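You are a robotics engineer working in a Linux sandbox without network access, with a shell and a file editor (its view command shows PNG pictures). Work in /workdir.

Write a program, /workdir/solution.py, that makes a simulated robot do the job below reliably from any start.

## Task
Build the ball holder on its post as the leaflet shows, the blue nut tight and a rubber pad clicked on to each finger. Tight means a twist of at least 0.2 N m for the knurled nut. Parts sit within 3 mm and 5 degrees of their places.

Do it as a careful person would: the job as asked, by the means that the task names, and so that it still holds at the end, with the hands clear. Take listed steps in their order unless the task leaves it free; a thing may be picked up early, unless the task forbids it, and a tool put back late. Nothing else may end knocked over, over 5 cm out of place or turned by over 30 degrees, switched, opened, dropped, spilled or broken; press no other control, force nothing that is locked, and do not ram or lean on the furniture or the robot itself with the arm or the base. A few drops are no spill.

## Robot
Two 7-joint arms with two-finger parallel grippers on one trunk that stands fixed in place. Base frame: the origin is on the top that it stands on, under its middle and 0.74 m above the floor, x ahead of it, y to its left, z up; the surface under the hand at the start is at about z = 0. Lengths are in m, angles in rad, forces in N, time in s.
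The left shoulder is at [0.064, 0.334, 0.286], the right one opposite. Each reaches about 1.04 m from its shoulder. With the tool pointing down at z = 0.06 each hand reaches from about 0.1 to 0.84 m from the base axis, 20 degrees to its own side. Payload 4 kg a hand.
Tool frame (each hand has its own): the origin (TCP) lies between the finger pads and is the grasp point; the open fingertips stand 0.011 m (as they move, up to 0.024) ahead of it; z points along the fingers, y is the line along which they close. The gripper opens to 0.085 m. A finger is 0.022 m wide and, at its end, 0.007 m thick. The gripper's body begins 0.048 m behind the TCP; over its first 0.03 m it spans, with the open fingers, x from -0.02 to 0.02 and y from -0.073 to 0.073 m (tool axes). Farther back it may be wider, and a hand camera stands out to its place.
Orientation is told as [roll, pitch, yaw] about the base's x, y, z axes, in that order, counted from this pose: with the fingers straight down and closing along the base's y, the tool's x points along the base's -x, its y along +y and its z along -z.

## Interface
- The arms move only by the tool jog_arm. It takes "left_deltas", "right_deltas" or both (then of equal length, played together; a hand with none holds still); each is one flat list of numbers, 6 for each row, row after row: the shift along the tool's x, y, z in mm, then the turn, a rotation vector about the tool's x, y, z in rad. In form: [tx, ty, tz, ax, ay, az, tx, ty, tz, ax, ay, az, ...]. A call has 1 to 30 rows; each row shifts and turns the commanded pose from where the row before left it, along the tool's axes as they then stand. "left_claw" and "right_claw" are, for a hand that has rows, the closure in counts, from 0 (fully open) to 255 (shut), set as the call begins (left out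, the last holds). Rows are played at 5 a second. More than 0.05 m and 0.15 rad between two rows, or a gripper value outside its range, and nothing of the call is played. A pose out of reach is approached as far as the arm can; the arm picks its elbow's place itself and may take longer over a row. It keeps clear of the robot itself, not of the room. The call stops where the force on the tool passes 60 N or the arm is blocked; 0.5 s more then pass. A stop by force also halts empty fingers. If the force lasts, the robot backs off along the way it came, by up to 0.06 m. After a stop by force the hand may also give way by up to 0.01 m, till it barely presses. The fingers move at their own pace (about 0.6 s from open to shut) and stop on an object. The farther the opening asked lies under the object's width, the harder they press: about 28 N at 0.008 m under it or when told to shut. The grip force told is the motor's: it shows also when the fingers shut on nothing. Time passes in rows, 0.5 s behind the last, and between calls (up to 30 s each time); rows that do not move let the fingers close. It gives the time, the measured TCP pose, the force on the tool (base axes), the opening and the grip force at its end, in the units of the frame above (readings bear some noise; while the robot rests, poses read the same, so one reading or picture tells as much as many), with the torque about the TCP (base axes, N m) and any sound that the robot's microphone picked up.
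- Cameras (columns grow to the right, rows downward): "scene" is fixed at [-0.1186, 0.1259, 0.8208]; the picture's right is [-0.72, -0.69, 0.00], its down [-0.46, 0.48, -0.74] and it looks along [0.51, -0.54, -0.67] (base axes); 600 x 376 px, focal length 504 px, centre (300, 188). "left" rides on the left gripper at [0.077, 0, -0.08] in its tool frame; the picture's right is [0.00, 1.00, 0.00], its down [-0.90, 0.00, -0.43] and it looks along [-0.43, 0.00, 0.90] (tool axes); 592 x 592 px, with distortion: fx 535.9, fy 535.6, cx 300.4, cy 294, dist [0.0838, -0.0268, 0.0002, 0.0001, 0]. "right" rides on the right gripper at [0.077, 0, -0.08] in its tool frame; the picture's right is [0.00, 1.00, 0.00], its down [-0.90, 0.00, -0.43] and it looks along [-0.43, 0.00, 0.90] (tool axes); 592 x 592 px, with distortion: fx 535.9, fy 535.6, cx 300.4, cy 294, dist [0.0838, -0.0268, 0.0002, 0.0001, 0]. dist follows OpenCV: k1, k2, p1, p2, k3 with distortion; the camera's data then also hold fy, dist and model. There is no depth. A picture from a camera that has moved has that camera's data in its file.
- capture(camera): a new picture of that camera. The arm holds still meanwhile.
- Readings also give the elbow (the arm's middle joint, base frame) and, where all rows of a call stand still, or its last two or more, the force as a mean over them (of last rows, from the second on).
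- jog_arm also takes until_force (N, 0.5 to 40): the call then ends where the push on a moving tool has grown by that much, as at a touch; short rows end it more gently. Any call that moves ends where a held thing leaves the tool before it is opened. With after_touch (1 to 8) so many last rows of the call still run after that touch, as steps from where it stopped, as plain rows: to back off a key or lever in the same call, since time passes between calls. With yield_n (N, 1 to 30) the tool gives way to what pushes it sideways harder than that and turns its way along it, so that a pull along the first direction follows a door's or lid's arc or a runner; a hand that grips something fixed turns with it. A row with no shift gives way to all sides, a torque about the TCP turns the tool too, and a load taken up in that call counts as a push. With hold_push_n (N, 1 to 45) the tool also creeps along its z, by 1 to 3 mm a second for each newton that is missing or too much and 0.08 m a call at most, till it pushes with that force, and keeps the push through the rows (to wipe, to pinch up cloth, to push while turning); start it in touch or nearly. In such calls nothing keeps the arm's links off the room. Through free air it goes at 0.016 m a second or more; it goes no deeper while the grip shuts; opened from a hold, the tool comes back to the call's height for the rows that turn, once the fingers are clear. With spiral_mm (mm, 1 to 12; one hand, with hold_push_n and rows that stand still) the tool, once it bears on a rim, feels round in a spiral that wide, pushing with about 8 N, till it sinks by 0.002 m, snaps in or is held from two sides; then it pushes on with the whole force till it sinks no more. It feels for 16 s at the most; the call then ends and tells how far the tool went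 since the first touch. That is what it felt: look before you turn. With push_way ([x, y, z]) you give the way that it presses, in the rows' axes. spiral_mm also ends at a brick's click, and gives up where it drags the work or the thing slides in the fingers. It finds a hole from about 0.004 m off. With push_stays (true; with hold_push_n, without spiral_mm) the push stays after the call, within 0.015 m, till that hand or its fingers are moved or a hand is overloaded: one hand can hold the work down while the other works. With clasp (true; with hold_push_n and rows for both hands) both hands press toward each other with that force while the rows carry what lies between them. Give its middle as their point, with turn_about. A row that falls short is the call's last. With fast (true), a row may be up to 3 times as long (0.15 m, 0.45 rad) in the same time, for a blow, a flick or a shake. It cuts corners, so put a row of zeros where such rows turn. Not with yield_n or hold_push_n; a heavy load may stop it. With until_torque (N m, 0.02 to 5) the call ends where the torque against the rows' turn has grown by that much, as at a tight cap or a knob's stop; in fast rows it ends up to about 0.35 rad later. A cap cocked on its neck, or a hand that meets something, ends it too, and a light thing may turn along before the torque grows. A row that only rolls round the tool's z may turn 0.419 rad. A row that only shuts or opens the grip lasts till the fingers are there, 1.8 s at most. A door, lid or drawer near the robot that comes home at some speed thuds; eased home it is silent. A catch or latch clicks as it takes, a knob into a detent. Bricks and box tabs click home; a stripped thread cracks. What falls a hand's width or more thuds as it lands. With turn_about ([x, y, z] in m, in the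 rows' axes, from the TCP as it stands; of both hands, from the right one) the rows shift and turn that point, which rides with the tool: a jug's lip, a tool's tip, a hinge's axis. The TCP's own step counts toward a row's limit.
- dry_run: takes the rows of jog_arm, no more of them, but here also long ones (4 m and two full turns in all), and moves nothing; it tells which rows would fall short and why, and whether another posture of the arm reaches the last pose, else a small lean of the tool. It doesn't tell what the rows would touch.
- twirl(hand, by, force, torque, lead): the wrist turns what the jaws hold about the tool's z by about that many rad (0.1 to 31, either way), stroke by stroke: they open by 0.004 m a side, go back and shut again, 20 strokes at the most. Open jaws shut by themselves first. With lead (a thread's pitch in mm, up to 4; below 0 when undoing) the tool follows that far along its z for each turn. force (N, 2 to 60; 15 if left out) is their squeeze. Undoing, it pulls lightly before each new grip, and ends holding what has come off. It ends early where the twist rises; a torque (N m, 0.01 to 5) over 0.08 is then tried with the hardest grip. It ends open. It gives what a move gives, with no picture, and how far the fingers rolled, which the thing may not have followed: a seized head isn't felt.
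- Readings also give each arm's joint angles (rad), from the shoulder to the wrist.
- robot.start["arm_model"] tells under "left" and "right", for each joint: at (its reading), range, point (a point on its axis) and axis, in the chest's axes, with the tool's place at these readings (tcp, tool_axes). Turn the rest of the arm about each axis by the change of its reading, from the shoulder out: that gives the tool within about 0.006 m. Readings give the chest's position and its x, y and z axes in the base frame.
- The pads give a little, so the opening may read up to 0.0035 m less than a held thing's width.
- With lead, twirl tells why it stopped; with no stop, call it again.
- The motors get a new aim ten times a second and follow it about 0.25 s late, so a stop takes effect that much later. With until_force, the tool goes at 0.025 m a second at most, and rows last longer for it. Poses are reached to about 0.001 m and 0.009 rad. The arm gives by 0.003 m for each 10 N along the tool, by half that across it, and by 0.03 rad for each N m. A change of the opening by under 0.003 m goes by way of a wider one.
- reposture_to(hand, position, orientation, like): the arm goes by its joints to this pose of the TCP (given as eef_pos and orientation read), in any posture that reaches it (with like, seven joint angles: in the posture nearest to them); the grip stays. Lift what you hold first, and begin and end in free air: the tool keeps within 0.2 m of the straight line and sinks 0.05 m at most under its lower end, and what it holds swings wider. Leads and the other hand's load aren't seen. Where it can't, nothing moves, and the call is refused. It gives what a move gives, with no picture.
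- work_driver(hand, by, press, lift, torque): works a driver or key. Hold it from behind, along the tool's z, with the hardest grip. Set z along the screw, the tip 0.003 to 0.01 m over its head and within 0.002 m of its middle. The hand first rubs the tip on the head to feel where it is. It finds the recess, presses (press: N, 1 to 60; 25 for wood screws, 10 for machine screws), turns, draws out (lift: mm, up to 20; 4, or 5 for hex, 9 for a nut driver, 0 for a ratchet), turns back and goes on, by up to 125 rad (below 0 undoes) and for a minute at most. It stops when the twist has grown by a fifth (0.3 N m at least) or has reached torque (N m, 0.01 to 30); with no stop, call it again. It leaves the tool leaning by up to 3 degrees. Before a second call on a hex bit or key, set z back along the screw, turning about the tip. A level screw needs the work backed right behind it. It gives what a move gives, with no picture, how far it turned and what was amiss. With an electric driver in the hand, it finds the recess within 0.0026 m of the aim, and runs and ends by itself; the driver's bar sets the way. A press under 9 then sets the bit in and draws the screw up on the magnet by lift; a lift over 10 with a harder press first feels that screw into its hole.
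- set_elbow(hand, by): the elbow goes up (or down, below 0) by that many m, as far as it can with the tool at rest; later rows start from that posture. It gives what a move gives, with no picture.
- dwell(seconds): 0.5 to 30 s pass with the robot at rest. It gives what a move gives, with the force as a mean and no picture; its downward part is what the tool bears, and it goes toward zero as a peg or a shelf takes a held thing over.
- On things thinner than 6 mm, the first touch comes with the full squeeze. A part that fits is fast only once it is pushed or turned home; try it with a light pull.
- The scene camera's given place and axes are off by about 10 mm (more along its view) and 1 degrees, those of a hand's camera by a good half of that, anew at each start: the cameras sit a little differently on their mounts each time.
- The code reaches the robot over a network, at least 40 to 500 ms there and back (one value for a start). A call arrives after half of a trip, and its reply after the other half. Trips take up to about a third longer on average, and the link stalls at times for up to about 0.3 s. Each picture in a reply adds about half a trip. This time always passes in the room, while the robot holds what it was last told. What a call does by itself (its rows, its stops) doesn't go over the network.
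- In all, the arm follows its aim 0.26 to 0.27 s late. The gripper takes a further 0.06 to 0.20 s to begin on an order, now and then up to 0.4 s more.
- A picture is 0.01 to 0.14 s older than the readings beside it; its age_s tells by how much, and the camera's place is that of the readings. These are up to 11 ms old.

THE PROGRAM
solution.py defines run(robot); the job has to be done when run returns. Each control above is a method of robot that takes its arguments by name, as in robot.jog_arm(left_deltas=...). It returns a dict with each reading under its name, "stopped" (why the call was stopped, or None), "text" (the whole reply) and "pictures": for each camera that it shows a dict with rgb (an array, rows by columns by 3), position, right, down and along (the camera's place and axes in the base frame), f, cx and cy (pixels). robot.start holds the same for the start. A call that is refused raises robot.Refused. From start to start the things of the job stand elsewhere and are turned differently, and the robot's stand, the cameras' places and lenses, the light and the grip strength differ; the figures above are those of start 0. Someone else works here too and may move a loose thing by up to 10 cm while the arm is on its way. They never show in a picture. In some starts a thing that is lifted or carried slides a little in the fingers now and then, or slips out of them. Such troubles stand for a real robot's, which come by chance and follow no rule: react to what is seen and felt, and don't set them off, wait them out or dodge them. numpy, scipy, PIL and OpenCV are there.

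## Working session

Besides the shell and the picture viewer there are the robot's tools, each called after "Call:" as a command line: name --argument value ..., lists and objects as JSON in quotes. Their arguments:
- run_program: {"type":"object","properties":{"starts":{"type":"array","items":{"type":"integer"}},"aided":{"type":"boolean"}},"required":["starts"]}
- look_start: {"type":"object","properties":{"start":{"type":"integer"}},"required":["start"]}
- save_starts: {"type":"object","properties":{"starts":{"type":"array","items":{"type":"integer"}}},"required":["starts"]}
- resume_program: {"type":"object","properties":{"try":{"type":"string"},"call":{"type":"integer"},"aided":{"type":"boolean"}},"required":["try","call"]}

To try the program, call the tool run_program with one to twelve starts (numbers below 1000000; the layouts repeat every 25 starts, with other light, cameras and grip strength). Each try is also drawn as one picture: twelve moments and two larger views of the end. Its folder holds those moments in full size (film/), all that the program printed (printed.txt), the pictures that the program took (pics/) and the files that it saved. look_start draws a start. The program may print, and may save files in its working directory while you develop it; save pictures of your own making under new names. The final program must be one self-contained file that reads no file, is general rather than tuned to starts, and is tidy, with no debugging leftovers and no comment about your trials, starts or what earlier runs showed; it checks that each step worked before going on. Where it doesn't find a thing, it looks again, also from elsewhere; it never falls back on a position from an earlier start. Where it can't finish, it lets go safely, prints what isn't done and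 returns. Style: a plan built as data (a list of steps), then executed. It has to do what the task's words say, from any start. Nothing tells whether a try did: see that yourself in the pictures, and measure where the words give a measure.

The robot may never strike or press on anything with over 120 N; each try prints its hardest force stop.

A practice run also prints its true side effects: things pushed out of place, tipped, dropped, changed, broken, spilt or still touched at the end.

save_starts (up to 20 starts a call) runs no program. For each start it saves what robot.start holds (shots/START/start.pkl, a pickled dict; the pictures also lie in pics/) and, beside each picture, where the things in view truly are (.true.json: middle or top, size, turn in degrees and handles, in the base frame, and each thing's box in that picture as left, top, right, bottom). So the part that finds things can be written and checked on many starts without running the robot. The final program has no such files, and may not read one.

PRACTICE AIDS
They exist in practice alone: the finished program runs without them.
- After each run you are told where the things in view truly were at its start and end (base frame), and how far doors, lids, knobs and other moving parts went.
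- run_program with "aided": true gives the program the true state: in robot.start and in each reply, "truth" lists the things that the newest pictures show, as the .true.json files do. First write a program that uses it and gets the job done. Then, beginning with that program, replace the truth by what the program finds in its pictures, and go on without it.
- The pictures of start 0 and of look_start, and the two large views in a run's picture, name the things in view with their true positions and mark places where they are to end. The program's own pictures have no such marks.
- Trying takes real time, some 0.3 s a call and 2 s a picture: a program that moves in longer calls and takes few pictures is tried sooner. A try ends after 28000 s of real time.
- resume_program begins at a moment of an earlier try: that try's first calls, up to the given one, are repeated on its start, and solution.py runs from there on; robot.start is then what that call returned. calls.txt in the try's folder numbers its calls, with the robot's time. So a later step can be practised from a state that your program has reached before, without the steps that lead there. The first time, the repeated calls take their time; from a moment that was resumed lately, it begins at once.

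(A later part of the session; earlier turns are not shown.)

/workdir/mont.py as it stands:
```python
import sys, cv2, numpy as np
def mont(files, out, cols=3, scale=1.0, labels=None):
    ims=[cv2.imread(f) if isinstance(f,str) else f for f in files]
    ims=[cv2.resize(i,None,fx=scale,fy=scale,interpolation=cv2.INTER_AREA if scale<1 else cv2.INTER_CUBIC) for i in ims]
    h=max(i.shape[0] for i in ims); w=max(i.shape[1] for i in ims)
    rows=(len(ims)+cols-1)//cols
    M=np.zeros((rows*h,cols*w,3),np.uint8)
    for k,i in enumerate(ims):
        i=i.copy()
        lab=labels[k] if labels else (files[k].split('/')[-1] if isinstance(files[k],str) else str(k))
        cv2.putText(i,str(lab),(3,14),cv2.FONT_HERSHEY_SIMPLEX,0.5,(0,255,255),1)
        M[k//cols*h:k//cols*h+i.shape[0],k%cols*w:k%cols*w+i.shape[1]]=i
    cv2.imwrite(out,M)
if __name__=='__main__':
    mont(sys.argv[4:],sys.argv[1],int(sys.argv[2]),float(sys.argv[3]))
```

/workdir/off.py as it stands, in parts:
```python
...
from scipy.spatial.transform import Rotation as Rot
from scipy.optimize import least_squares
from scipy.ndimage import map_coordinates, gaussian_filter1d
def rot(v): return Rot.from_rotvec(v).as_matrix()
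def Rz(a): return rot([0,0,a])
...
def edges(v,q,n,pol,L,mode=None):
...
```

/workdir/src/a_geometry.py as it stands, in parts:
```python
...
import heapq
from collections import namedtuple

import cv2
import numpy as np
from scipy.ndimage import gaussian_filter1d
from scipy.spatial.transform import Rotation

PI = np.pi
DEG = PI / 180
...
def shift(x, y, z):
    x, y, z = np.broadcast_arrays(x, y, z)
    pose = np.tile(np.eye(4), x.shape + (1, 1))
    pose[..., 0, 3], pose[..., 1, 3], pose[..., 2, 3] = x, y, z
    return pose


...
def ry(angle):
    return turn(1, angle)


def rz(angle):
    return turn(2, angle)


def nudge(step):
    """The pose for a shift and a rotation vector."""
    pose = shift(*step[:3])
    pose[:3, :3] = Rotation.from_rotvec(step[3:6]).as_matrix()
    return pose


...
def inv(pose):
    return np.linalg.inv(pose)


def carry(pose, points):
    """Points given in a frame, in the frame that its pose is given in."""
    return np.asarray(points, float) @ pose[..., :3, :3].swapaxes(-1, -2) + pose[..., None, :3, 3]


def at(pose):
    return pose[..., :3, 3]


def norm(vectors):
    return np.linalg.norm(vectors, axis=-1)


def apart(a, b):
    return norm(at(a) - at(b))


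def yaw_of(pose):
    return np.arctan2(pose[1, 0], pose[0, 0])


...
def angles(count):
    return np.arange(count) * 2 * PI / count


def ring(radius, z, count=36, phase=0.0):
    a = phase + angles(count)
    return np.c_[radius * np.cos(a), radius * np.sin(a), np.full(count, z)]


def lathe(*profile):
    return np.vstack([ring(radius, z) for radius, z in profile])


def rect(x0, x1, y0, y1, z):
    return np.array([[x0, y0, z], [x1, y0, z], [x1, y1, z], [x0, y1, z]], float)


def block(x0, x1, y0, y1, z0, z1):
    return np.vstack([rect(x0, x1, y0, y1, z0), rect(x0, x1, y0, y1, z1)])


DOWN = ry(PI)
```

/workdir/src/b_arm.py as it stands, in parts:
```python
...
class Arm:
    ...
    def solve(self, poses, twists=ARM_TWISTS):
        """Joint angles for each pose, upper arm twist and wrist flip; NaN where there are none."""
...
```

View /workdir/view/a.png

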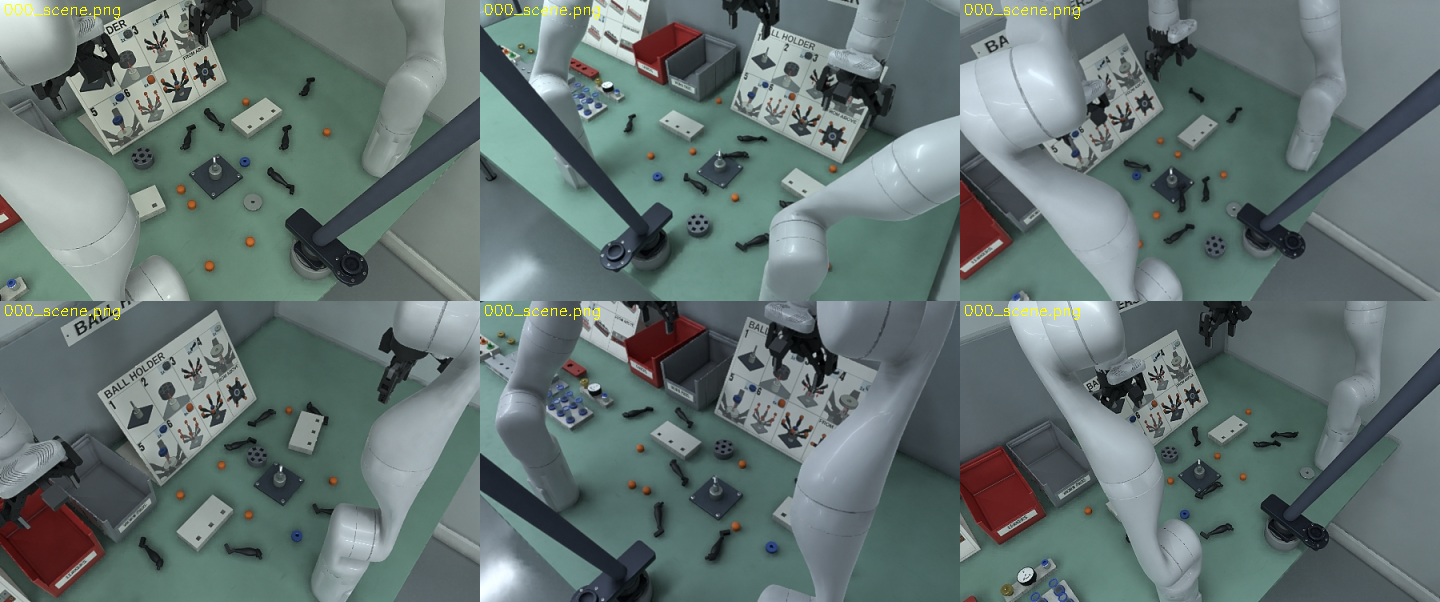

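```bash
cd /workdir && cat > src/c_parts.py <<'E'


# ---------------------------------------------------------------- the parts

# A piece is a convex body or the rim of a hole. Its cue weighs how green, blue
# and brightness rise outward across its edge, and any change in brightness.
Piece = namedtuple("Piece", "points cue is_hole", defaults=(False,))
# A solid is a box or an upright drum in its own frame, to be kept clear of.
Solid = namedtuple("Solid", "pose half radius")
# Tones are the ranges of green, blue and brightness, counted from the mat's.
Kind = namedtuple("Kind", "name pieces solids tones height rests")

DARK, ORANGE, BLUE, GREY = (0, 0, 1, 0), (0, 1, 0, 0), (1, -1, 0, 0), (4, 0, 0, 0.3)


def slab(x0, x1, y0, y1, z0, z1, frame=np.eye(4)):
    middle = shift((x0 + x1) / 2, (y0 + y1) / 2, (z0 + z1) / 2)
    return Solid(frame @ middle, np.array([x1 - x0, y1 - y0, z1 - z0]) / 2, 0)


def drum(radius, z0, z1, frame=np.eye(4)):
    return Solid(frame @ shift(0, 0, (z0 + z1) / 2), np.array([0, 0, (z1 - z0) / 2]), radius)


def hole(points):
    return Piece(points, DARK, True)


COLLAR_TOP, HEX_TOP, STUD_TOP = 34.0, 58.0, 90.0
POST = Kind(
    "post",
    [Piece(block(-49.8, 49.8, -49.8, 49.8, 0, 8), GREY),
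     Piece(lathe((17, 8), (17, COLLAR_TOP)), None), Piece(lathe((8, COLLAR_TOP), (8, HEX_TOP), (4.5, STUD_TOP)), None)]
    + [Piece(lathe((4.15, 8), (4.15, 11.4)) + [x, y, 0], (0, 0, -1, 0), True)
       for x in (-42.1, 42.1) for y in (-42.1, 42.1)],
    [slab(-50, 50, -50, 50, 0, 12), drum(16, 0, COLLAR_TOP), drum(7.5, 0, HEX_TOP), drum(4, 0, STUD_TOP)],
    [(-0.5, -0.07), (0.02, 0.6), (-1.8, 0.3)], 8, rz(np.arange(-2, 3) * 0.15))

HUB_HEIGHT = 26.0
SOCKETS = rz(angles(6)) @ shift(20.5, 0, HUB_HEIGHT)
HUB = Kind(
    "hub",
    [Piece(lathe((28, 0), (29, 1), (29, 25), (28, HUB_HEIGHT)), GREY), hole(ring(7.75, HUB_HEIGHT, 6, PI / 6))]
    + [hole(carry(socket, rect(-4.88, 4.88, -5.38, 5.38, 0))) for socket in SOCKETS],
    [drum(29, 0, HUB_HEIGHT)],
    [(-0.4, -0.06), (-0.3, 0.25), (-0.7, 0.35)], 20, rz(angles(24)[:4]))

STAND_HEIGHT = 22.0
STAND_HOLES = shift(-20, np.array([-46, 0, 46]), STAND_HEIGHT)
STAND = Kind(
    "finger stand",
    [Piece(block(-35, 35, -68, 68, 0, STAND_HEIGHT), GREY)]
    + [hole(carry(place, rect(-5.2, 5.2, -5.8, 5.8, 0))) for place in STAND_HOLES],
    [slab(-35, 35, -68, 68, 0, STAND_HEIGHT)],
    [(-0.4, -0.06), (-0.45, 0.15), (0.1, 2)], 18, rz(angles(36)))

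# A holder finger's origin is where its tenon meets its heel, with x toward its knob.
TENON_LENGTH = 18.0
PEG = shift(59.5, 0, 45)
PEG_LENGTH = 9.0
SPINDLE = shift(12, 0, 3.9) @ ry(56.7 * DEG)
SPINDLE_PROFILE = list(zip((3.3, 4.66, 5.28, 6.38, 8.04, 9.47, 10.25, 9.86, 8.5, 7.0), range(0, 60, 6)))
FINGER = Kind(
    "holder finger",
    [Piece(points, DARK) for points in (
        block(-4.5, 4.5, -5, 5, -TENON_LENGTH, 6), block(-4.5, 14.5, -5, 5, 0, 6),
        carry(PEG, lathe((4.7, -18), (8.2, -13), (8.2, -0.5), (7.7, 0))),
        carry(PEG, lathe((3.7, 0), (3.7, PEG_LENGTH - 1.3), (2.4, PEG_LENGTH))),
        carry(SPINDLE, lathe(*SPINDLE_PROFILE[:3])), carry(SPINDLE, lathe(*SPINDLE_PROFILE[2:4])),
        carry(SPINDLE, lathe(*SPINDLE_PROFILE[3:])))],
    [slab(-4.5, 4.5, -5, 5, -TENON_LENGTH, 6), slab(-4.5, 14.5, -5, 5, 0, 6), drum(5.5, 0, 16, SPINDLE),
     drum(10, 20, 52, SPINDLE), drum(8.2, -16, 0, PEG), drum(3.7, 0, PEG_LENGTH, PEG)],
    [(-0.5, -0.04), (-0.4, 0.2), (-4, -0.6)], 10,
    (rz(angles(24))[:, None] @ shift(0, 0, 10) @ ry(PI / 2) @ rz(angles(6) + PI / 2) @ shift(0, 0, -26)
     @ inv(SPINDLE)).reshape(-1, 4, 4))

DISC_HEIGHT = 8.0
DISC = Kind(
    "clamp disc",
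    [Piece(lathe((21.3, 0), (22, 0.7), (22, 7.3), (21.3, DISC_HEIGHT)), GREY), hole(ring(4.7, DISC_HEIGHT))],
    [drum(22, 0, DISC_HEIGHT)],
    [(-0.4, -0.05), (-0.35, 0.2), (-0.4, 1)], 7, rz(np.zeros(1)))

NUT_HEIGHT = 15.0
NUT = Kind(
    "knurled nut",
    [Piece(lathe((13.5, 6), (13.5, NUT_HEIGHT)), BLUE), Piece(lathe((7, 0), (7, 6)), BLUE),
     hole(ring(4.3, NUT_HEIGHT))],
    [drum(13.5, 0, NUT_HEIGHT)],
    [(-0.9, -0.1), (0.35, 3), (-1.6, 1)], 12, rz(np.zeros(1)))

PAD_HEIGHT = 17.3
PAD = Kind(
    "rubber pad",
    [Piece(lathe((9.8, 0), *((10.5 * np.cos(a), 10.6 + 6.7 * np.sin(a)) for a in np.linspace(0, 1.45, 7))), ORANGE)],
    [drum(10.5, 0, PAD_HEIGHT)],
    [(-0.35, 0.3), (-4, -0.6), (-1.6, 1)], 10, rz(np.zeros(1)))

# The leaflet leans back from its foot, which lies along its y axis.
LEAFLET_FACE = ry(36 * DEG)
LEAFLET = Kind("leaflet", [], [slab(0, 60, -212, 212, 0, 330, LEAFLET_FACE), slab(60, 200, -212, 212, 0, 80)],
               [(-0.4, -0.06), (-0.45, 0.15), (0.1, 2)], 0, None)

# The workplace around the post: back wall, side wall, bins and the next station.
SURROUNDINGS = [slab(450, 600, -900, 1400, 0, 1200), slab(-500, 600, -800, -585, 0, 1200),
                slab(207, 450, 250, 700, 0, 130), slab(-300, 450, 450, 1000, 0, 90), slab(270, 450, 600, 1100, 0, 280)]
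ANY_LEAFLET = slab(215, 450, -290, 290, 0, 270)
CAMERA_POLE = [drum(78, 0, 135), drum(30, 0, 1000)]


class Thing:
    """A part, where it was last seen, and whether it has been built in."""

    def __init__(self, kind, pose):
        self.kind, self.pose, self.is_fitted = kind, pose, False

    @property
    def middle(self):
        return carry(self.pose, points_of(self.kind)).mean(0)

    @property
    def solids(self):
        return placed(self.kind.solids, self.pose)


def points_of(kind):
    return np.vstack([piece.points for piece in kind.pieces])


def balls_of(kind):
    """Small balls spread over a part, to test it against solids."""
    points = np.vstack([piece.points[::1 if len(piece.points) < 20 else 5] for piece in kind.pieces])
    return np.c_[points, np.zeros(len(points))]


def placed(solids, pose):
    return [solid._replace(pose=pose @ solid.pose) for solid in solids]


HORIZON = 40.0


def clearance(balls, solids):
    """For each set of balls, its distance from the solids and the bench, up to HORIZON."""
    flat = balls.reshape(-1, 4)
    centres, radii = flat[:, :3], flat[:, 3]
    under = centres[:, 2] - radii
    least = np.minimum(under, HORIZON)
    low, high = (centres - radii[:, None]).min(0) - HORIZON, (centres + radii[:, None]).max(0) + HORIZON
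    for pose, half, radius in solids:
        extent = np.abs(pose[:3, :3]) @ (half + [radius, radius, 0])
        if (at(pose) + extent < low).any() or (at(pose) - extent > high).any():
            continue
        near = np.flatnonzero(under < pose[2, 3] + extent[2] + HORIZON)
        x, y, z = (np.abs((centres[near] - at(pose)) @ pose[:3, :3]) - half).T
        side = np.hypot(np.maximum(x, 0), np.maximum(y, 0)) + np.minimum(np.maximum(x, y), 0) - radius
        gap = np.hypot(np.maximum(side, 0), np.maximum(z, 0)) + np.minimum(np.maximum(side, z), 0)
        least[near] = np.minimum(least[near], gap - radii[near])
    return least.reshape(balls.shape[:-1]).min(-1)


def ball_clearance(balls, others):
    gaps = cdist(balls.reshape(-1, 4)[:, :3], others[:, :3]) - others[:, 3]
    return (gaps.min(1).reshape(balls.shape[:-1]) - balls[..., 3]).min(-1)
E
cat > src/d_vision.py <<'E'


# ---------------------------------------------------------------- pictures

TONE_MIX = np.array([[-0.5, 1, -0.5], [-1, 0, 1], [1 / 3, 1 / 3, 1 / 3]], np.float32)
FLAT = (5, 5, 0, 0, 0, 0.2)
FREE = (5, 5, 3, 0.15, 0.15, 0.15)

# Support is the share of the outline in view that lies on an edge; seen is the share in view.
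Match = namedtuple("Match", "pose support seen")


def told_pose(picture):
    pose = shift(*(1000 * np.asarray(picture["position"])))
    pose[:3, :3] = Rotation.from_matrix(np.array([picture[k] for k in ("right", "down", "along")]).T).as_matrix()
    return pose


def sample(image, pixels):
    pixels = pixels.astype(np.float32)
    return cv2.remap(image, pixels[..., 0], pixels[..., 1], cv2.INTER_LINEAR, borderMode=cv2.BORDER_CONSTANT)


def paint(image, pixels, value):
    hull = cv2.convexHull(np.round(np.clip(pixels, -2000, 2000) * 8).astype(np.int32))
    cv2.fillConvexPoly(image, hull, float(value), shift=3)


class View:
    """One picture, the pose of its camera and the bodies that move with that camera."""

    def __init__(self, picture, pose, jaws=(), mat=None):
        self.pose, self.jaws = pose, jaws
        self.rgb = picture["rgb"].astype(np.float32)
        self.focal = np.array([picture["f"], picture.get("fy", picture["f"])])
        self.centre = np.array([picture["cx"], picture["cy"]])
        self.lens = picture.get("dist", np.zeros(5))
        tone = np.log(cv2.GaussianBlur(self.rgb, (0, 0), 0.7) + 4) @ TONE_MIX.T
        lit = tone[::4, ::4][tone[::4, ::4, 2] > 3.5]
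        green = np.percentile(lit[:, 0], 90) if mat is None else mat[0]
        on_mat = lit[np.abs(lit[:, 0] - green) < 0.04]
        self.mat = np.median(on_mat, 0) if mat is None or len(on_mat) > 500 else mat
        self.tone = tone - self.mat

    def pixels(self, points):
        """Where points in the camera's frame show; far outside for those that do not."""
        k1, k2, p1, p2, k3 = self.lens
        x, y = np.moveaxis(points[..., :2] / np.maximum(points[..., 2:], 1), -1, 0)
        r2 = np.minimum(x * x + y * y, 1)
        scale = 1 + r2 * (k1 + r2 * (k2 + r2 * k3) + 2 * (p1 * y + p2 * x) / np.maximum(r2, 1e-9))
        return np.stack([x * scale + p2 * r2, y * scale + p1 * r2], -1) * self.focal + self.centre

    def project(self, points):
        return self.pixels(carry(inv(self.pose), points))

    def holds(self, pixels, border=4):
        return ((pixels > border) & (pixels < np.array(self.rgb.shape[1::-1]) - 1 - border)).all(-1)

    def skyline(self, things=()):
        """For each pixel, the greatest height of the known bodies that show there."""
        bodies = [carry(t.pose, piece.points) for t in things for piece in t.kind.pieces if not piece.is_hole]
        image = np.full(self.rgb.shape[:2], -99, np.float32)
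        for points in sorted(bodies, key=lambda p: p[:, 2].max()):
            if carry(inv(self.pose), points)[:, 2].min() > 5:
                paint(image, self.project(points), points[:, 2].max())
        for points in self.jaws:
            paint(image, self.project(points), 999)
        return cv2.dilate(image, np.ones((5, 5), np.uint8))

    def likeness(self, kind):
        """1 where a pixel has the colour of that kind, else -1."""
        low, high = np.array(kind.tones, float).T
        return cv2.inRange(self.tone, low, high).astype(np.float32) / 127.5 - 1


def outline(view, kind, seen_as):
    """Points of a part's outline, their normals in the picture, and the pieces they lie on."""
    bodies = np.zeros(view.rgb.shape[:2], np.uint8)
    loops = []
    for number, piece in enumerate(kind.pieces):
        pixels = view.pixels(carry(seen_as, piece.points))
        order = cv2.convexHull(pixels.astype(np.float32), returnPoints=False).ravel()
        order = np.r_[order, order[0]]
        if not piece.is_hole:
            paint(bodies, pixels, 1)
        if piece.cue:
            sides = np.diff(pixels[order], axis=0)
            loops.append((number, piece.points[order], sides, np.r_[0, np.cumsum(norm(sides) + 1e-9)]))
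    spacing = max(2.0, sum(loop[3][-1] for loop in loops) / 330)
    points, normals, pieces = [], [], []
    for number, corners, sides, run in loops:
        stations = np.arange(spacing / 2, run[-1], spacing)
        side = sides[np.searchsorted(run, stations) - 1]
        points.append(np.stack([np.interp(stations, run, c) for c in corners.T], 1))
        normals.append(np.c_[side[:, 1], -side[:, 0]] / norm(side)[:, None])
        pieces.append(np.full(len(stations), number))
    points, normals, pieces = (np.concatenate(a) for a in (points, normals, pieces))
    beside = view.pixels(carry(seen_as, points)) + 2 * normals
    keep = np.array([piece.is_hole for piece in kind.pieces])[pieces] | (sample(bodies, beside[None])[0] == 0)
    return points[keep], normals[keep], pieces[keep]


def find_edges(view, pixels, normals, cues, is_hole, reach):
    """How far along each normal the edge lies, and whether there is one."""
    steps = np.arange(-reach - 2.5, reach + 2.6, 0.5)
    lines = pixels[:, None] + steps[:, None] * normals[:, None]
    aside = (normals[:, ::-1] * [1, -1])[:, None]

    def slope(image):
        return gaussian_filter1d(sum(sample(image, lines + k * aside) for k in (-1, 0, 1)), 1.4, 1, order=1) * 2 / 3

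    change = slope(view.tone)
    strength = (change * cues[:, None, :3]).sum(2) + np.abs(change[..., 2]) * cues[:, None, 3]
    strength[:, :5] = strength[:, -5:] = 0
    best = (strength * np.exp(-0.5 * (steps / reach) ** 2)).argmax(1)
    peaks = (strength >= np.roll(strength, 1, 1)) & (strength > np.roll(strength, -1, 1))
    peaks &= strength > 0.35 * strength.max(1, keepdims=True)
    best = np.clip(np.where(is_hole, len(steps) - 1 - peaks[:, ::-1].argmax(1), best), 4, len(steps) - 5)
    rows = np.arange(len(pixels))
    found = strength[rows, best] > 0.035
    contrast = norm(slope(view.rgb))
    for _ in range(3):
        best = best + contrast[rows[:, None], best[:, None] + [-1, 0, 1]].argmax(1) - 1
    before, peak, after = contrast[rows[:, None], best[:, None] + [-1, 0, 1]].T
    found &= (peak >= before) & (peak >= after)
    return steps[best] + 0.25 * (before - after) / np.minimum(before - 2 * peak + after, -1e-6), found


def fit_outlines(sights, spread, reaches):
    """The numbers, expected within spread of 0, that lay each sight's outline on its edges.

    A sight is a view, its skyline, a kind, and a function from the numbers to
    the part's pose in the camera's frame.
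    """
    probes = np.diag(np.asarray(spread, float))[np.flatnonzero(spread)]
    numbers, support, seen = np.zeros(len(probes)), 0.0, 0.0
    for reach in reaches:
        misses, slopes, total, in_view = [], [], 0, 0
        for view, skyline, kind, place in sights:
            poses = np.array([place((numbers + 0.01 * d) @ probes) for d in np.eye(len(probes) + 1)[:, 1:]])
            points, normals, pieces = outline(view, kind, poses[0])
            pixels = view.pixels(carry(poses, points))
            heights = carry(view.pose @ poses[0], points)[:, 2]
            shown = view.holds(pixels[0], 6) & (sample(skyline, pixels[:1])[0] < heights + 1.5)
            total, in_view = total + len(points), in_view + shown.sum()
            if shown.any():
                pixels, normals, owners = pixels[:, shown], normals[shown], [kind.pieces[n] for n in pieces[shown]]
                offsets, found = find_edges(view, pixels[0], normals, np.array([p.cue for p in owners]),
                                            np.array([p.is_hole for p in owners]), reach)
                misses.append(offsets[found])
                slopes.append(((pixels[1:] - pixels[0]) * normals).sum(2).T[found] / 0.01)
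        if sum(map(len, misses)) < 8:
            return numbers @ probes, 0.0, in_view / max(total, 1)
        misses, slopes, step = np.concatenate(misses), np.concatenate(slopes), np.zeros(len(probes))
        for softness in np.linspace(1, 0.25, 7) * reach:
            weighted = slopes.T / (1 + ((misses - slopes @ step) / softness) ** 2) * min(1, 6 / reach ** 2)
            step = np.linalg.solve(weighted @ slopes + np.eye(len(probes)), weighted @ misses - numbers)
        numbers = numbers + step
        support, seen = (np.abs(misses - slopes @ step) < 1.2).sum() / in_view, in_view / total
    return numbers @ probes, support, seen


def match(view, skyline, kind, pose, spread, frame=None, slop=3.0):
    """Fit a part from a pose that is within slop of the true one; spread is given in frame."""
    frame = shift(*carry(pose, points_of(kind)).mean(0)) if frame is None else frame
    to_camera, in_frame = inv(view.pose) @ frame, inv(frame) @ pose
    reach = max(4.0, slop * view.focal[0] / apart(view.pose, frame))
    reaches = np.round(np.r_[reach, np.geomspace(reach, 2.5, 4), 2.5] * 2) / 2
    step, support, seen = fit_outlines([(view, skyline, kind, lambda s: to_camera @ nudge(s) @ in_frame)],
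                                       spread, reaches)
    return Match(frame @ nudge(step) @ in_frame, support, seen)


@lru_cache(None)
def templates(name, cell):
    """For each rest pose of a kind, its shape from above: positive inside, negative around."""
    kind = KINDS[name]
    size = int(norm(carry(kind.rests, points_of(kind))[..., :2]).max() / cell) + 6
    shapes = []
    for rest in kind.rests:
        inside = np.zeros((2 * size + 1, 2 * size + 1), np.float32)
        for piece in sorted(kind.pieces, key=lambda p: p.is_hole):
            paint(inside, carry(rest, piece.points)[:, :2] / cell + size, 0.001 if piece.is_hole else 1)
        gap = cv2.distanceTransform((inside == 0).astype(np.uint8), cv2.DIST_L2, 3)
        around = ((gap > 1.5) & (gap < 4.5)).astype(np.float32)
        shapes.append((inside / inside.sum() - around / around.sum()) / 2)
    return shapes


def spot(view, skyline, kind, centre, span, least=0.45):
    """Places near centre that look like that kind: for each, the likeliest poses, best first."""
    cell = np.ptp(points_of(kind)[:, 0]).clip(45, 100) / 25
    axis = np.arange(-span, span, cell)
    x, y = np.meshgrid(centre[0] + axis, centre[1] + axis)
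    pixels = view.project(np.dstack([x, y, np.full(x.shape, kind.height)]))
    chart = sample(view.likeness(kind) * (skyline < kind.height + 1), pixels)
    if (chart > 0).sum() < 20:
        return []
    scores = np.array([cv2.filter2D(chart, -1, shape, borderType=cv2.BORDER_CONSTANT)
                       for shape in templates(kind.name, cell)])
    best, x, y, scores = scores.max(0).ravel(), x.ravel(), y.ravel(), scores.reshape(len(scores), -1)
    radius, places = np.ptp(points_of(kind)[:, 0]) * 0.45, []
    while best.max() > least and len(places) < 10:
        near = np.flatnonzero((np.hypot(x - x[best.argmax()], y - y[best.argmax()]) < radius) & (best > 0))
        peaks = near[scores[:, near].argmax(1)]
        ranked = np.argsort(-scores[np.arange(len(scores)), peaks])[:6]
        places.append([shift(x[peaks[n]], y[peaks[n]], 0) @ kind.rests[n] for n in ranked])
        best[near] = 0
    return places


KINDS = {kind.name: kind for kind in (POST, HUB, STAND, FINGER, DISC, NUT, PAD)}
E
python - <<'E'
import re
p='/workdir/src/a_geometry.py'; s=open(p).read()
s=s.replace("from collections import namedtuple\n","from collections import namedtuple\nfrom functools import lru_cache\n").replace("from scipy.spatial.transform","from scipy.optimize import least_squares\nfrom scipy.spatial.distance import cdist\nfrom scipy.spatial.transform")
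open(p,'w').write(s)
E
cat > lib.py <<'E'
import glob,pickle,json,time,sys,os
def log(*a): pass
for _f in sorted(glob.glob('/workdir/src/[a-y]_*.py')): exec(compile(open(_f).read(),_f,'exec'))
from mont import mont
np.set_printoptions(precision=2,suppress=True,linewidth=170)
def bgr(v,g=0.7): return (255*(v.rgb[...,::-1]/255.)**g).astype(np.uint8)
def over(v,items,s=1,crop=None,im=None):
    im=bgr(v) if im is None else im; Q=[]
    for kind,pose in items:
        sa=inv(v.pose)@pose; p,n,_=outline(v,kind,sa); Q.append(v.pixels(carry(sa,p)))
    Q=np.vstack(Q) if Q else np.zeros((0,2)); o=np.zeros(2,int)
    if crop is not None and len(Q):
        o=np.clip(Q.min(0)-crop,0,560).astype(int); e=np.clip(Q.max(0)+crop,30,600).astype(int); im=im[o[1]:e[1],o[0]:e[0]]
        if s>20: s=s/max(im.shape[:2])
    im=cv2.resize(im,None,fx=s,fy=s,interpolation=cv2.INTER_CUBIC)
    for q in Q:
        x,y=np.round((q-o+0.5)*s-0.5).astype(int)
        if 0<=x<im.shape[1] and 0<=y<im.shape[0]: im[y:y+1+(s>2),x:x+1+(s>2)]=(0,0,255)
    return im
def toolpose(r,h):
    T=shift(*(1000*np.array(r[h+'_eef_pos']))); T[:3,:3]=Rotation.from_euler('xyz',r[h+'_orientation']).as_matrix(); return T@DOWN
E
cat > t2.py <<'E'
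from lib import *
ims=[]
for s in range(25):
    d=pickle.load(open(f'shots/{s}/start.pkl','rb')); p=d['pictures']['scene']
    t=time.time(); v=View(p,told_pose(p)); sk=v.skyline()
    pl=spot(v,sk,POST,(300,-220),520,least=0.3)
    ms=[match(v,sk,POST,c[0],FLAT) for c in pl]
    print(s,'%.2f'%(time.time()-t),[(at(m.pose)[:2].round(),round(yaw_of(m.pose)/DEG),round(float(m.support),2)) for m in ms])
E
python t2.py | sed 's/array//g'
```

```text
0 0.14 [(([ 339., -455.]), -1, 0.91), (([ 338., -414.]), 1, 0.27), (([ 294., -454.]), -2, 0.21)]
1 0.18 [(([319.,  29.]), 0, 0.78), (([-67.,  38.]), -1, 0.28), (([29.,  6.]), -13, 0.37), (([-105.,   41.]), -19, 0.23), (([-13.,  19.]), -21, 0.31), (([-137.,  109.]), -21, 0.23)]
2 0.27 [(([318.,  25.]), 1, 0.85), (([ 57., -28.]), 5, 0.28), (([  -9., -532.]), 2, 0.14), (([ -20., -481.]), -2, 0.2), (([ -23., -578.]), -2, 0.29), (([-46., -33.]), 0, 0.24), (([ -18., -425.]), -2, 0.23), (([ -0., -32.]), -10, 0.33), (([ -13., -376.]), 6, 0.12), (([ -24., -624.]), -2, 0.32)]
3 0.21 [(([323.,  19.]), -2, 0.61), (([75., 72.]), -3, 0.25), (([-35.,  39.]), -6, 0.31), (([24., 58.]), -22, 0.24), (([ 74., 241.]), 21, 0.08), (([278.,  22.]), -7, 0.33), (([325., -23.]), 6, 0.2)]
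4 0.20 [(([324.,  -7.]), 0, 0.73), (([-154., -170.]), 1, 0.38), (([316.,  56.]), 10, 0.3), (([-128., -412.]), 7, 0.12), (([-153., -487.]), 3, 0.05), (([-158., -543.]), 0, 0.07), (([283.,  -2.]), -17, 0.2)]
5 0.26 [(([309.,  14.]), -1, 0.76), (([-140., -689.]), -4, 0.16), (([ 38., -33.]), 4, 0.39), (([-131., -638.]), -3, 0.12), (([-125., -580.]), -11, 0.17), (([-69., -34.]), 7, 0.33), (([ -99., -537.]), -3, 0.12), (([-108., -489.]), -10, 0.2), (([ -68., -453.]), -15, 0.18), (([-10., -35.]), -11, 0.4)]
6 0.26 [(([ 282., -141.]), 0, 0.87), (([ -20., -682.]), 5, 0.11), (([ 67., -94.]), -7, 0.38), (([ 24., -50.]), 0, 0.46), (([ -24., -637.]), -3, 0.18), (([-38., -55.]), 7, 0.31), (([ -18., -590.]), 4, 0.16), (([ -15., -543.]), 5, 0.18), (([ -16., -491.]), -3, 0.19), (([ -14., -438.]), -4, 0.2)]
7 0.25 [(([ 260., -127.]), -1, 0.85), (([-14., -22.]), -20, 0.29), (([ 65., -46.]), -25, 0.27), (([ 390., -689.]), 18, 0.17), (([ 347., -651.]), 29, 0.18), (([ 324., -609.]), 29, 0.2), (([ 302., -570.]), 29, 0.19), (([ 264., -502.]), 29, 0.19), (([ 263., -455.]), 0, 0.17), (([ 222., -378.]), 2, 0.13)]
8 0.08 [(([ 294., -466.]), 0, 0.92)]
9 0.10 [(([ 315., -472.]), 0, 0.85), (([ 313., -430.]), 5, 0.3)]
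10 0.11 [(([ 309., -502.]), 0, 0.81), (([ 309., -461.]), -1, 0.43)]
11 0.19 [(([322.,  -0.]), -1, 0.74), (([64., 43.]), 6, 0.33), (([ 7., 29.]), 19, 0.3), (([  9., 240.]), -20, 0.1), (([-38.,  52.]), 7, 0.3), (([269.,   2.]), -5, 0.29)]
12 0.19 [(([323.,  30.]), 0, 0.82), (([55., 50.]), 3, 0.24), (([14., 71.]), -24, 0.18), (([  8., 241.]), -21, 0.09), (([322., -18.]), 2, 0.28), (([272.,  29.]), 2, 0.24)]
13 0.27 [(([319.,   6.]), 0, 0.85), (([ 43., -53.]), -1, 0.41), (([  3., -98.]), 0, 0.26), (([-64., -57.]), 6, 0.26), (([ -78., -517.]), -15, 0.19), (([ -85., -453.]), 10, 0.06), (([ -76., -410.]), 12, 0.07), (([-125., -568.]), -12, 0.31), (([ -61., -358.]), 13, 0.07), (([-19., -56.]), -15, 0.37)]
14 0.26 [(([ 319., -448.]), 0, 0.85), (([  25., -691.]), 2, 0.36), (([  23., -640.]), 3, 0.25), (([  25., -593.]), 9, 0.2), (([  18., -543.]), 3, 0.23), (([  15., -488.]), 3, 0.23), (([  13., -433.]), 3, 0.21), (([  10., -386.]), 2, 0.24), (([  45., -340.]), -3, 0.21), (([  29., -302.]), 23, 0.07)]
15 0.16 [(([320.,   5.]), 0, 0.79), (([ 15., -37.]), 24, 0.25), (([-71., -72.]), -8, 0.29), (([-21., -47.]), 2, 0.31), (([-115., -190.]), 0, 0.28)]
16 0.26 [(([ 216., -122.]), -1, 0.84), (([ 100., -138.]), -6, 0.32), (([ -10., -124.]), 14, 0.21), (([  40., -128.]), 10, 0.22), (([ 313., -684.]), 9, 0.11), (([ 285., -635.]), 3, 0.08), (([ 159., -118.]), -8, 0.32), (([ 256., -574.]), -2, 0.07), (([ 242., -524.]), 5, 0.07), (([ 217., -485.]), 13, 0.13)]
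17 0.18 [(([318.,  16.]), 0, 0.71), (([-58., -31.]), 7, 0.3), (([34., -1.]), 10, 0.41), (([-104.,  -40.]), 27, 0.38), (([-168., -102.]), -7, 0.12), (([-10., -13.]), 18, 0.37)]
18 0.26 [(([ 282., -122.]), 1, 0.86), (([-106., -689.]), -15, 0.28), (([ 18., -30.]), -1, 0.36), (([ -97., -623.]), -5, 0.19), (([ -88., -578.]), -2, 0.17), (([ -84., -526.]), -9, 0.2), (([ -54., -490.]), -15, 0.19), (([ 55., -64.]), -10, 0.21), (([-46., -30.]), 2, 0.26), (([ -69., -433.]), -10, 0.19)]
19 0.28 [(([ 304., -525.]), 0, 0.68), (([-147., -509.]), -20, 0.2), (([-129., -462.]), -21, 0.22), (([-162., -550.]), -21, 0.26), (([-131., -405.]), -14, 0.24), (([-120., -362.]), -14, 0.19), (([-180., -600.]), -19, 0.25), (([ -95., -330.]), -21, 0.05), (([ 301., -477.]), 4, 0.27), (([-200., -682.]), -13, 0.19)]
20 0.20 [(([297.,  31.]), 2, 0.58), (([ 50., -33.]), 2, 0.44), (([  30., -688.]), -8, 0.14), (([-53., -38.]), 6, 0.31), (([ 51., -79.]), 0, 0.5), (([   9., -639.]), 2, 0.18), (([   8., -597.]), 3, 0.2), (([   5., -527.]), 1, 0.18), (([ -4., -80.]), 0, 0.34), (([  40., -477.]), -2, 0.2)]
21 0.19 [(([217.,  29.]), 0, 0.87), (([ 81., -80.]), -3, 0.39), (([ 195., -685.]), 16, 0.13), (([-27., -49.]), -15, 0.37), (([ 20., -75.]), 7, 0.24), (([ 171., -640.]), 13, 0.21), (([ 165., -596.]), 23, 0.31), (([ 157., -528.]), 26, 0.19), (([ 139., -487.]), 0, 0.13), (([ 133., -445.]), -13, 0.11)]
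22 0.15 [(([305.,  31.]), 0, 0.86), (([-85.,  40.]), 1, 0.29), (([20.,  9.]), -11, 0.36), (([-39.,  25.]), -16, 0.3), (([-128.,   46.]), -23, 0.4), (([257.,  29.]), 3, 0.26), (([-166.,  109.]), -19, 0.2)]
23 0.20 [(([332.,  17.]), 1, 0.77), (([ 70., -86.]), -2, 0.49), (([  50., -693.]), -13, 0.1), (([-35., -44.]), 7, 0.37), (([  34., -630.]), 2, 0.22), (([  32., -592.]), 1, 0.2), (([ 17., -40.]), 0, 0.44), (([  30., -540.]), 3, 0.18), (([  27., -496.]), 3, 0.17), (([  45., -450.]), 22, 0.08)]
24 0.08 [(([ 317., -483.]), 0, 0.84), (([ 317., -440.]), 1, 0.27)]
```

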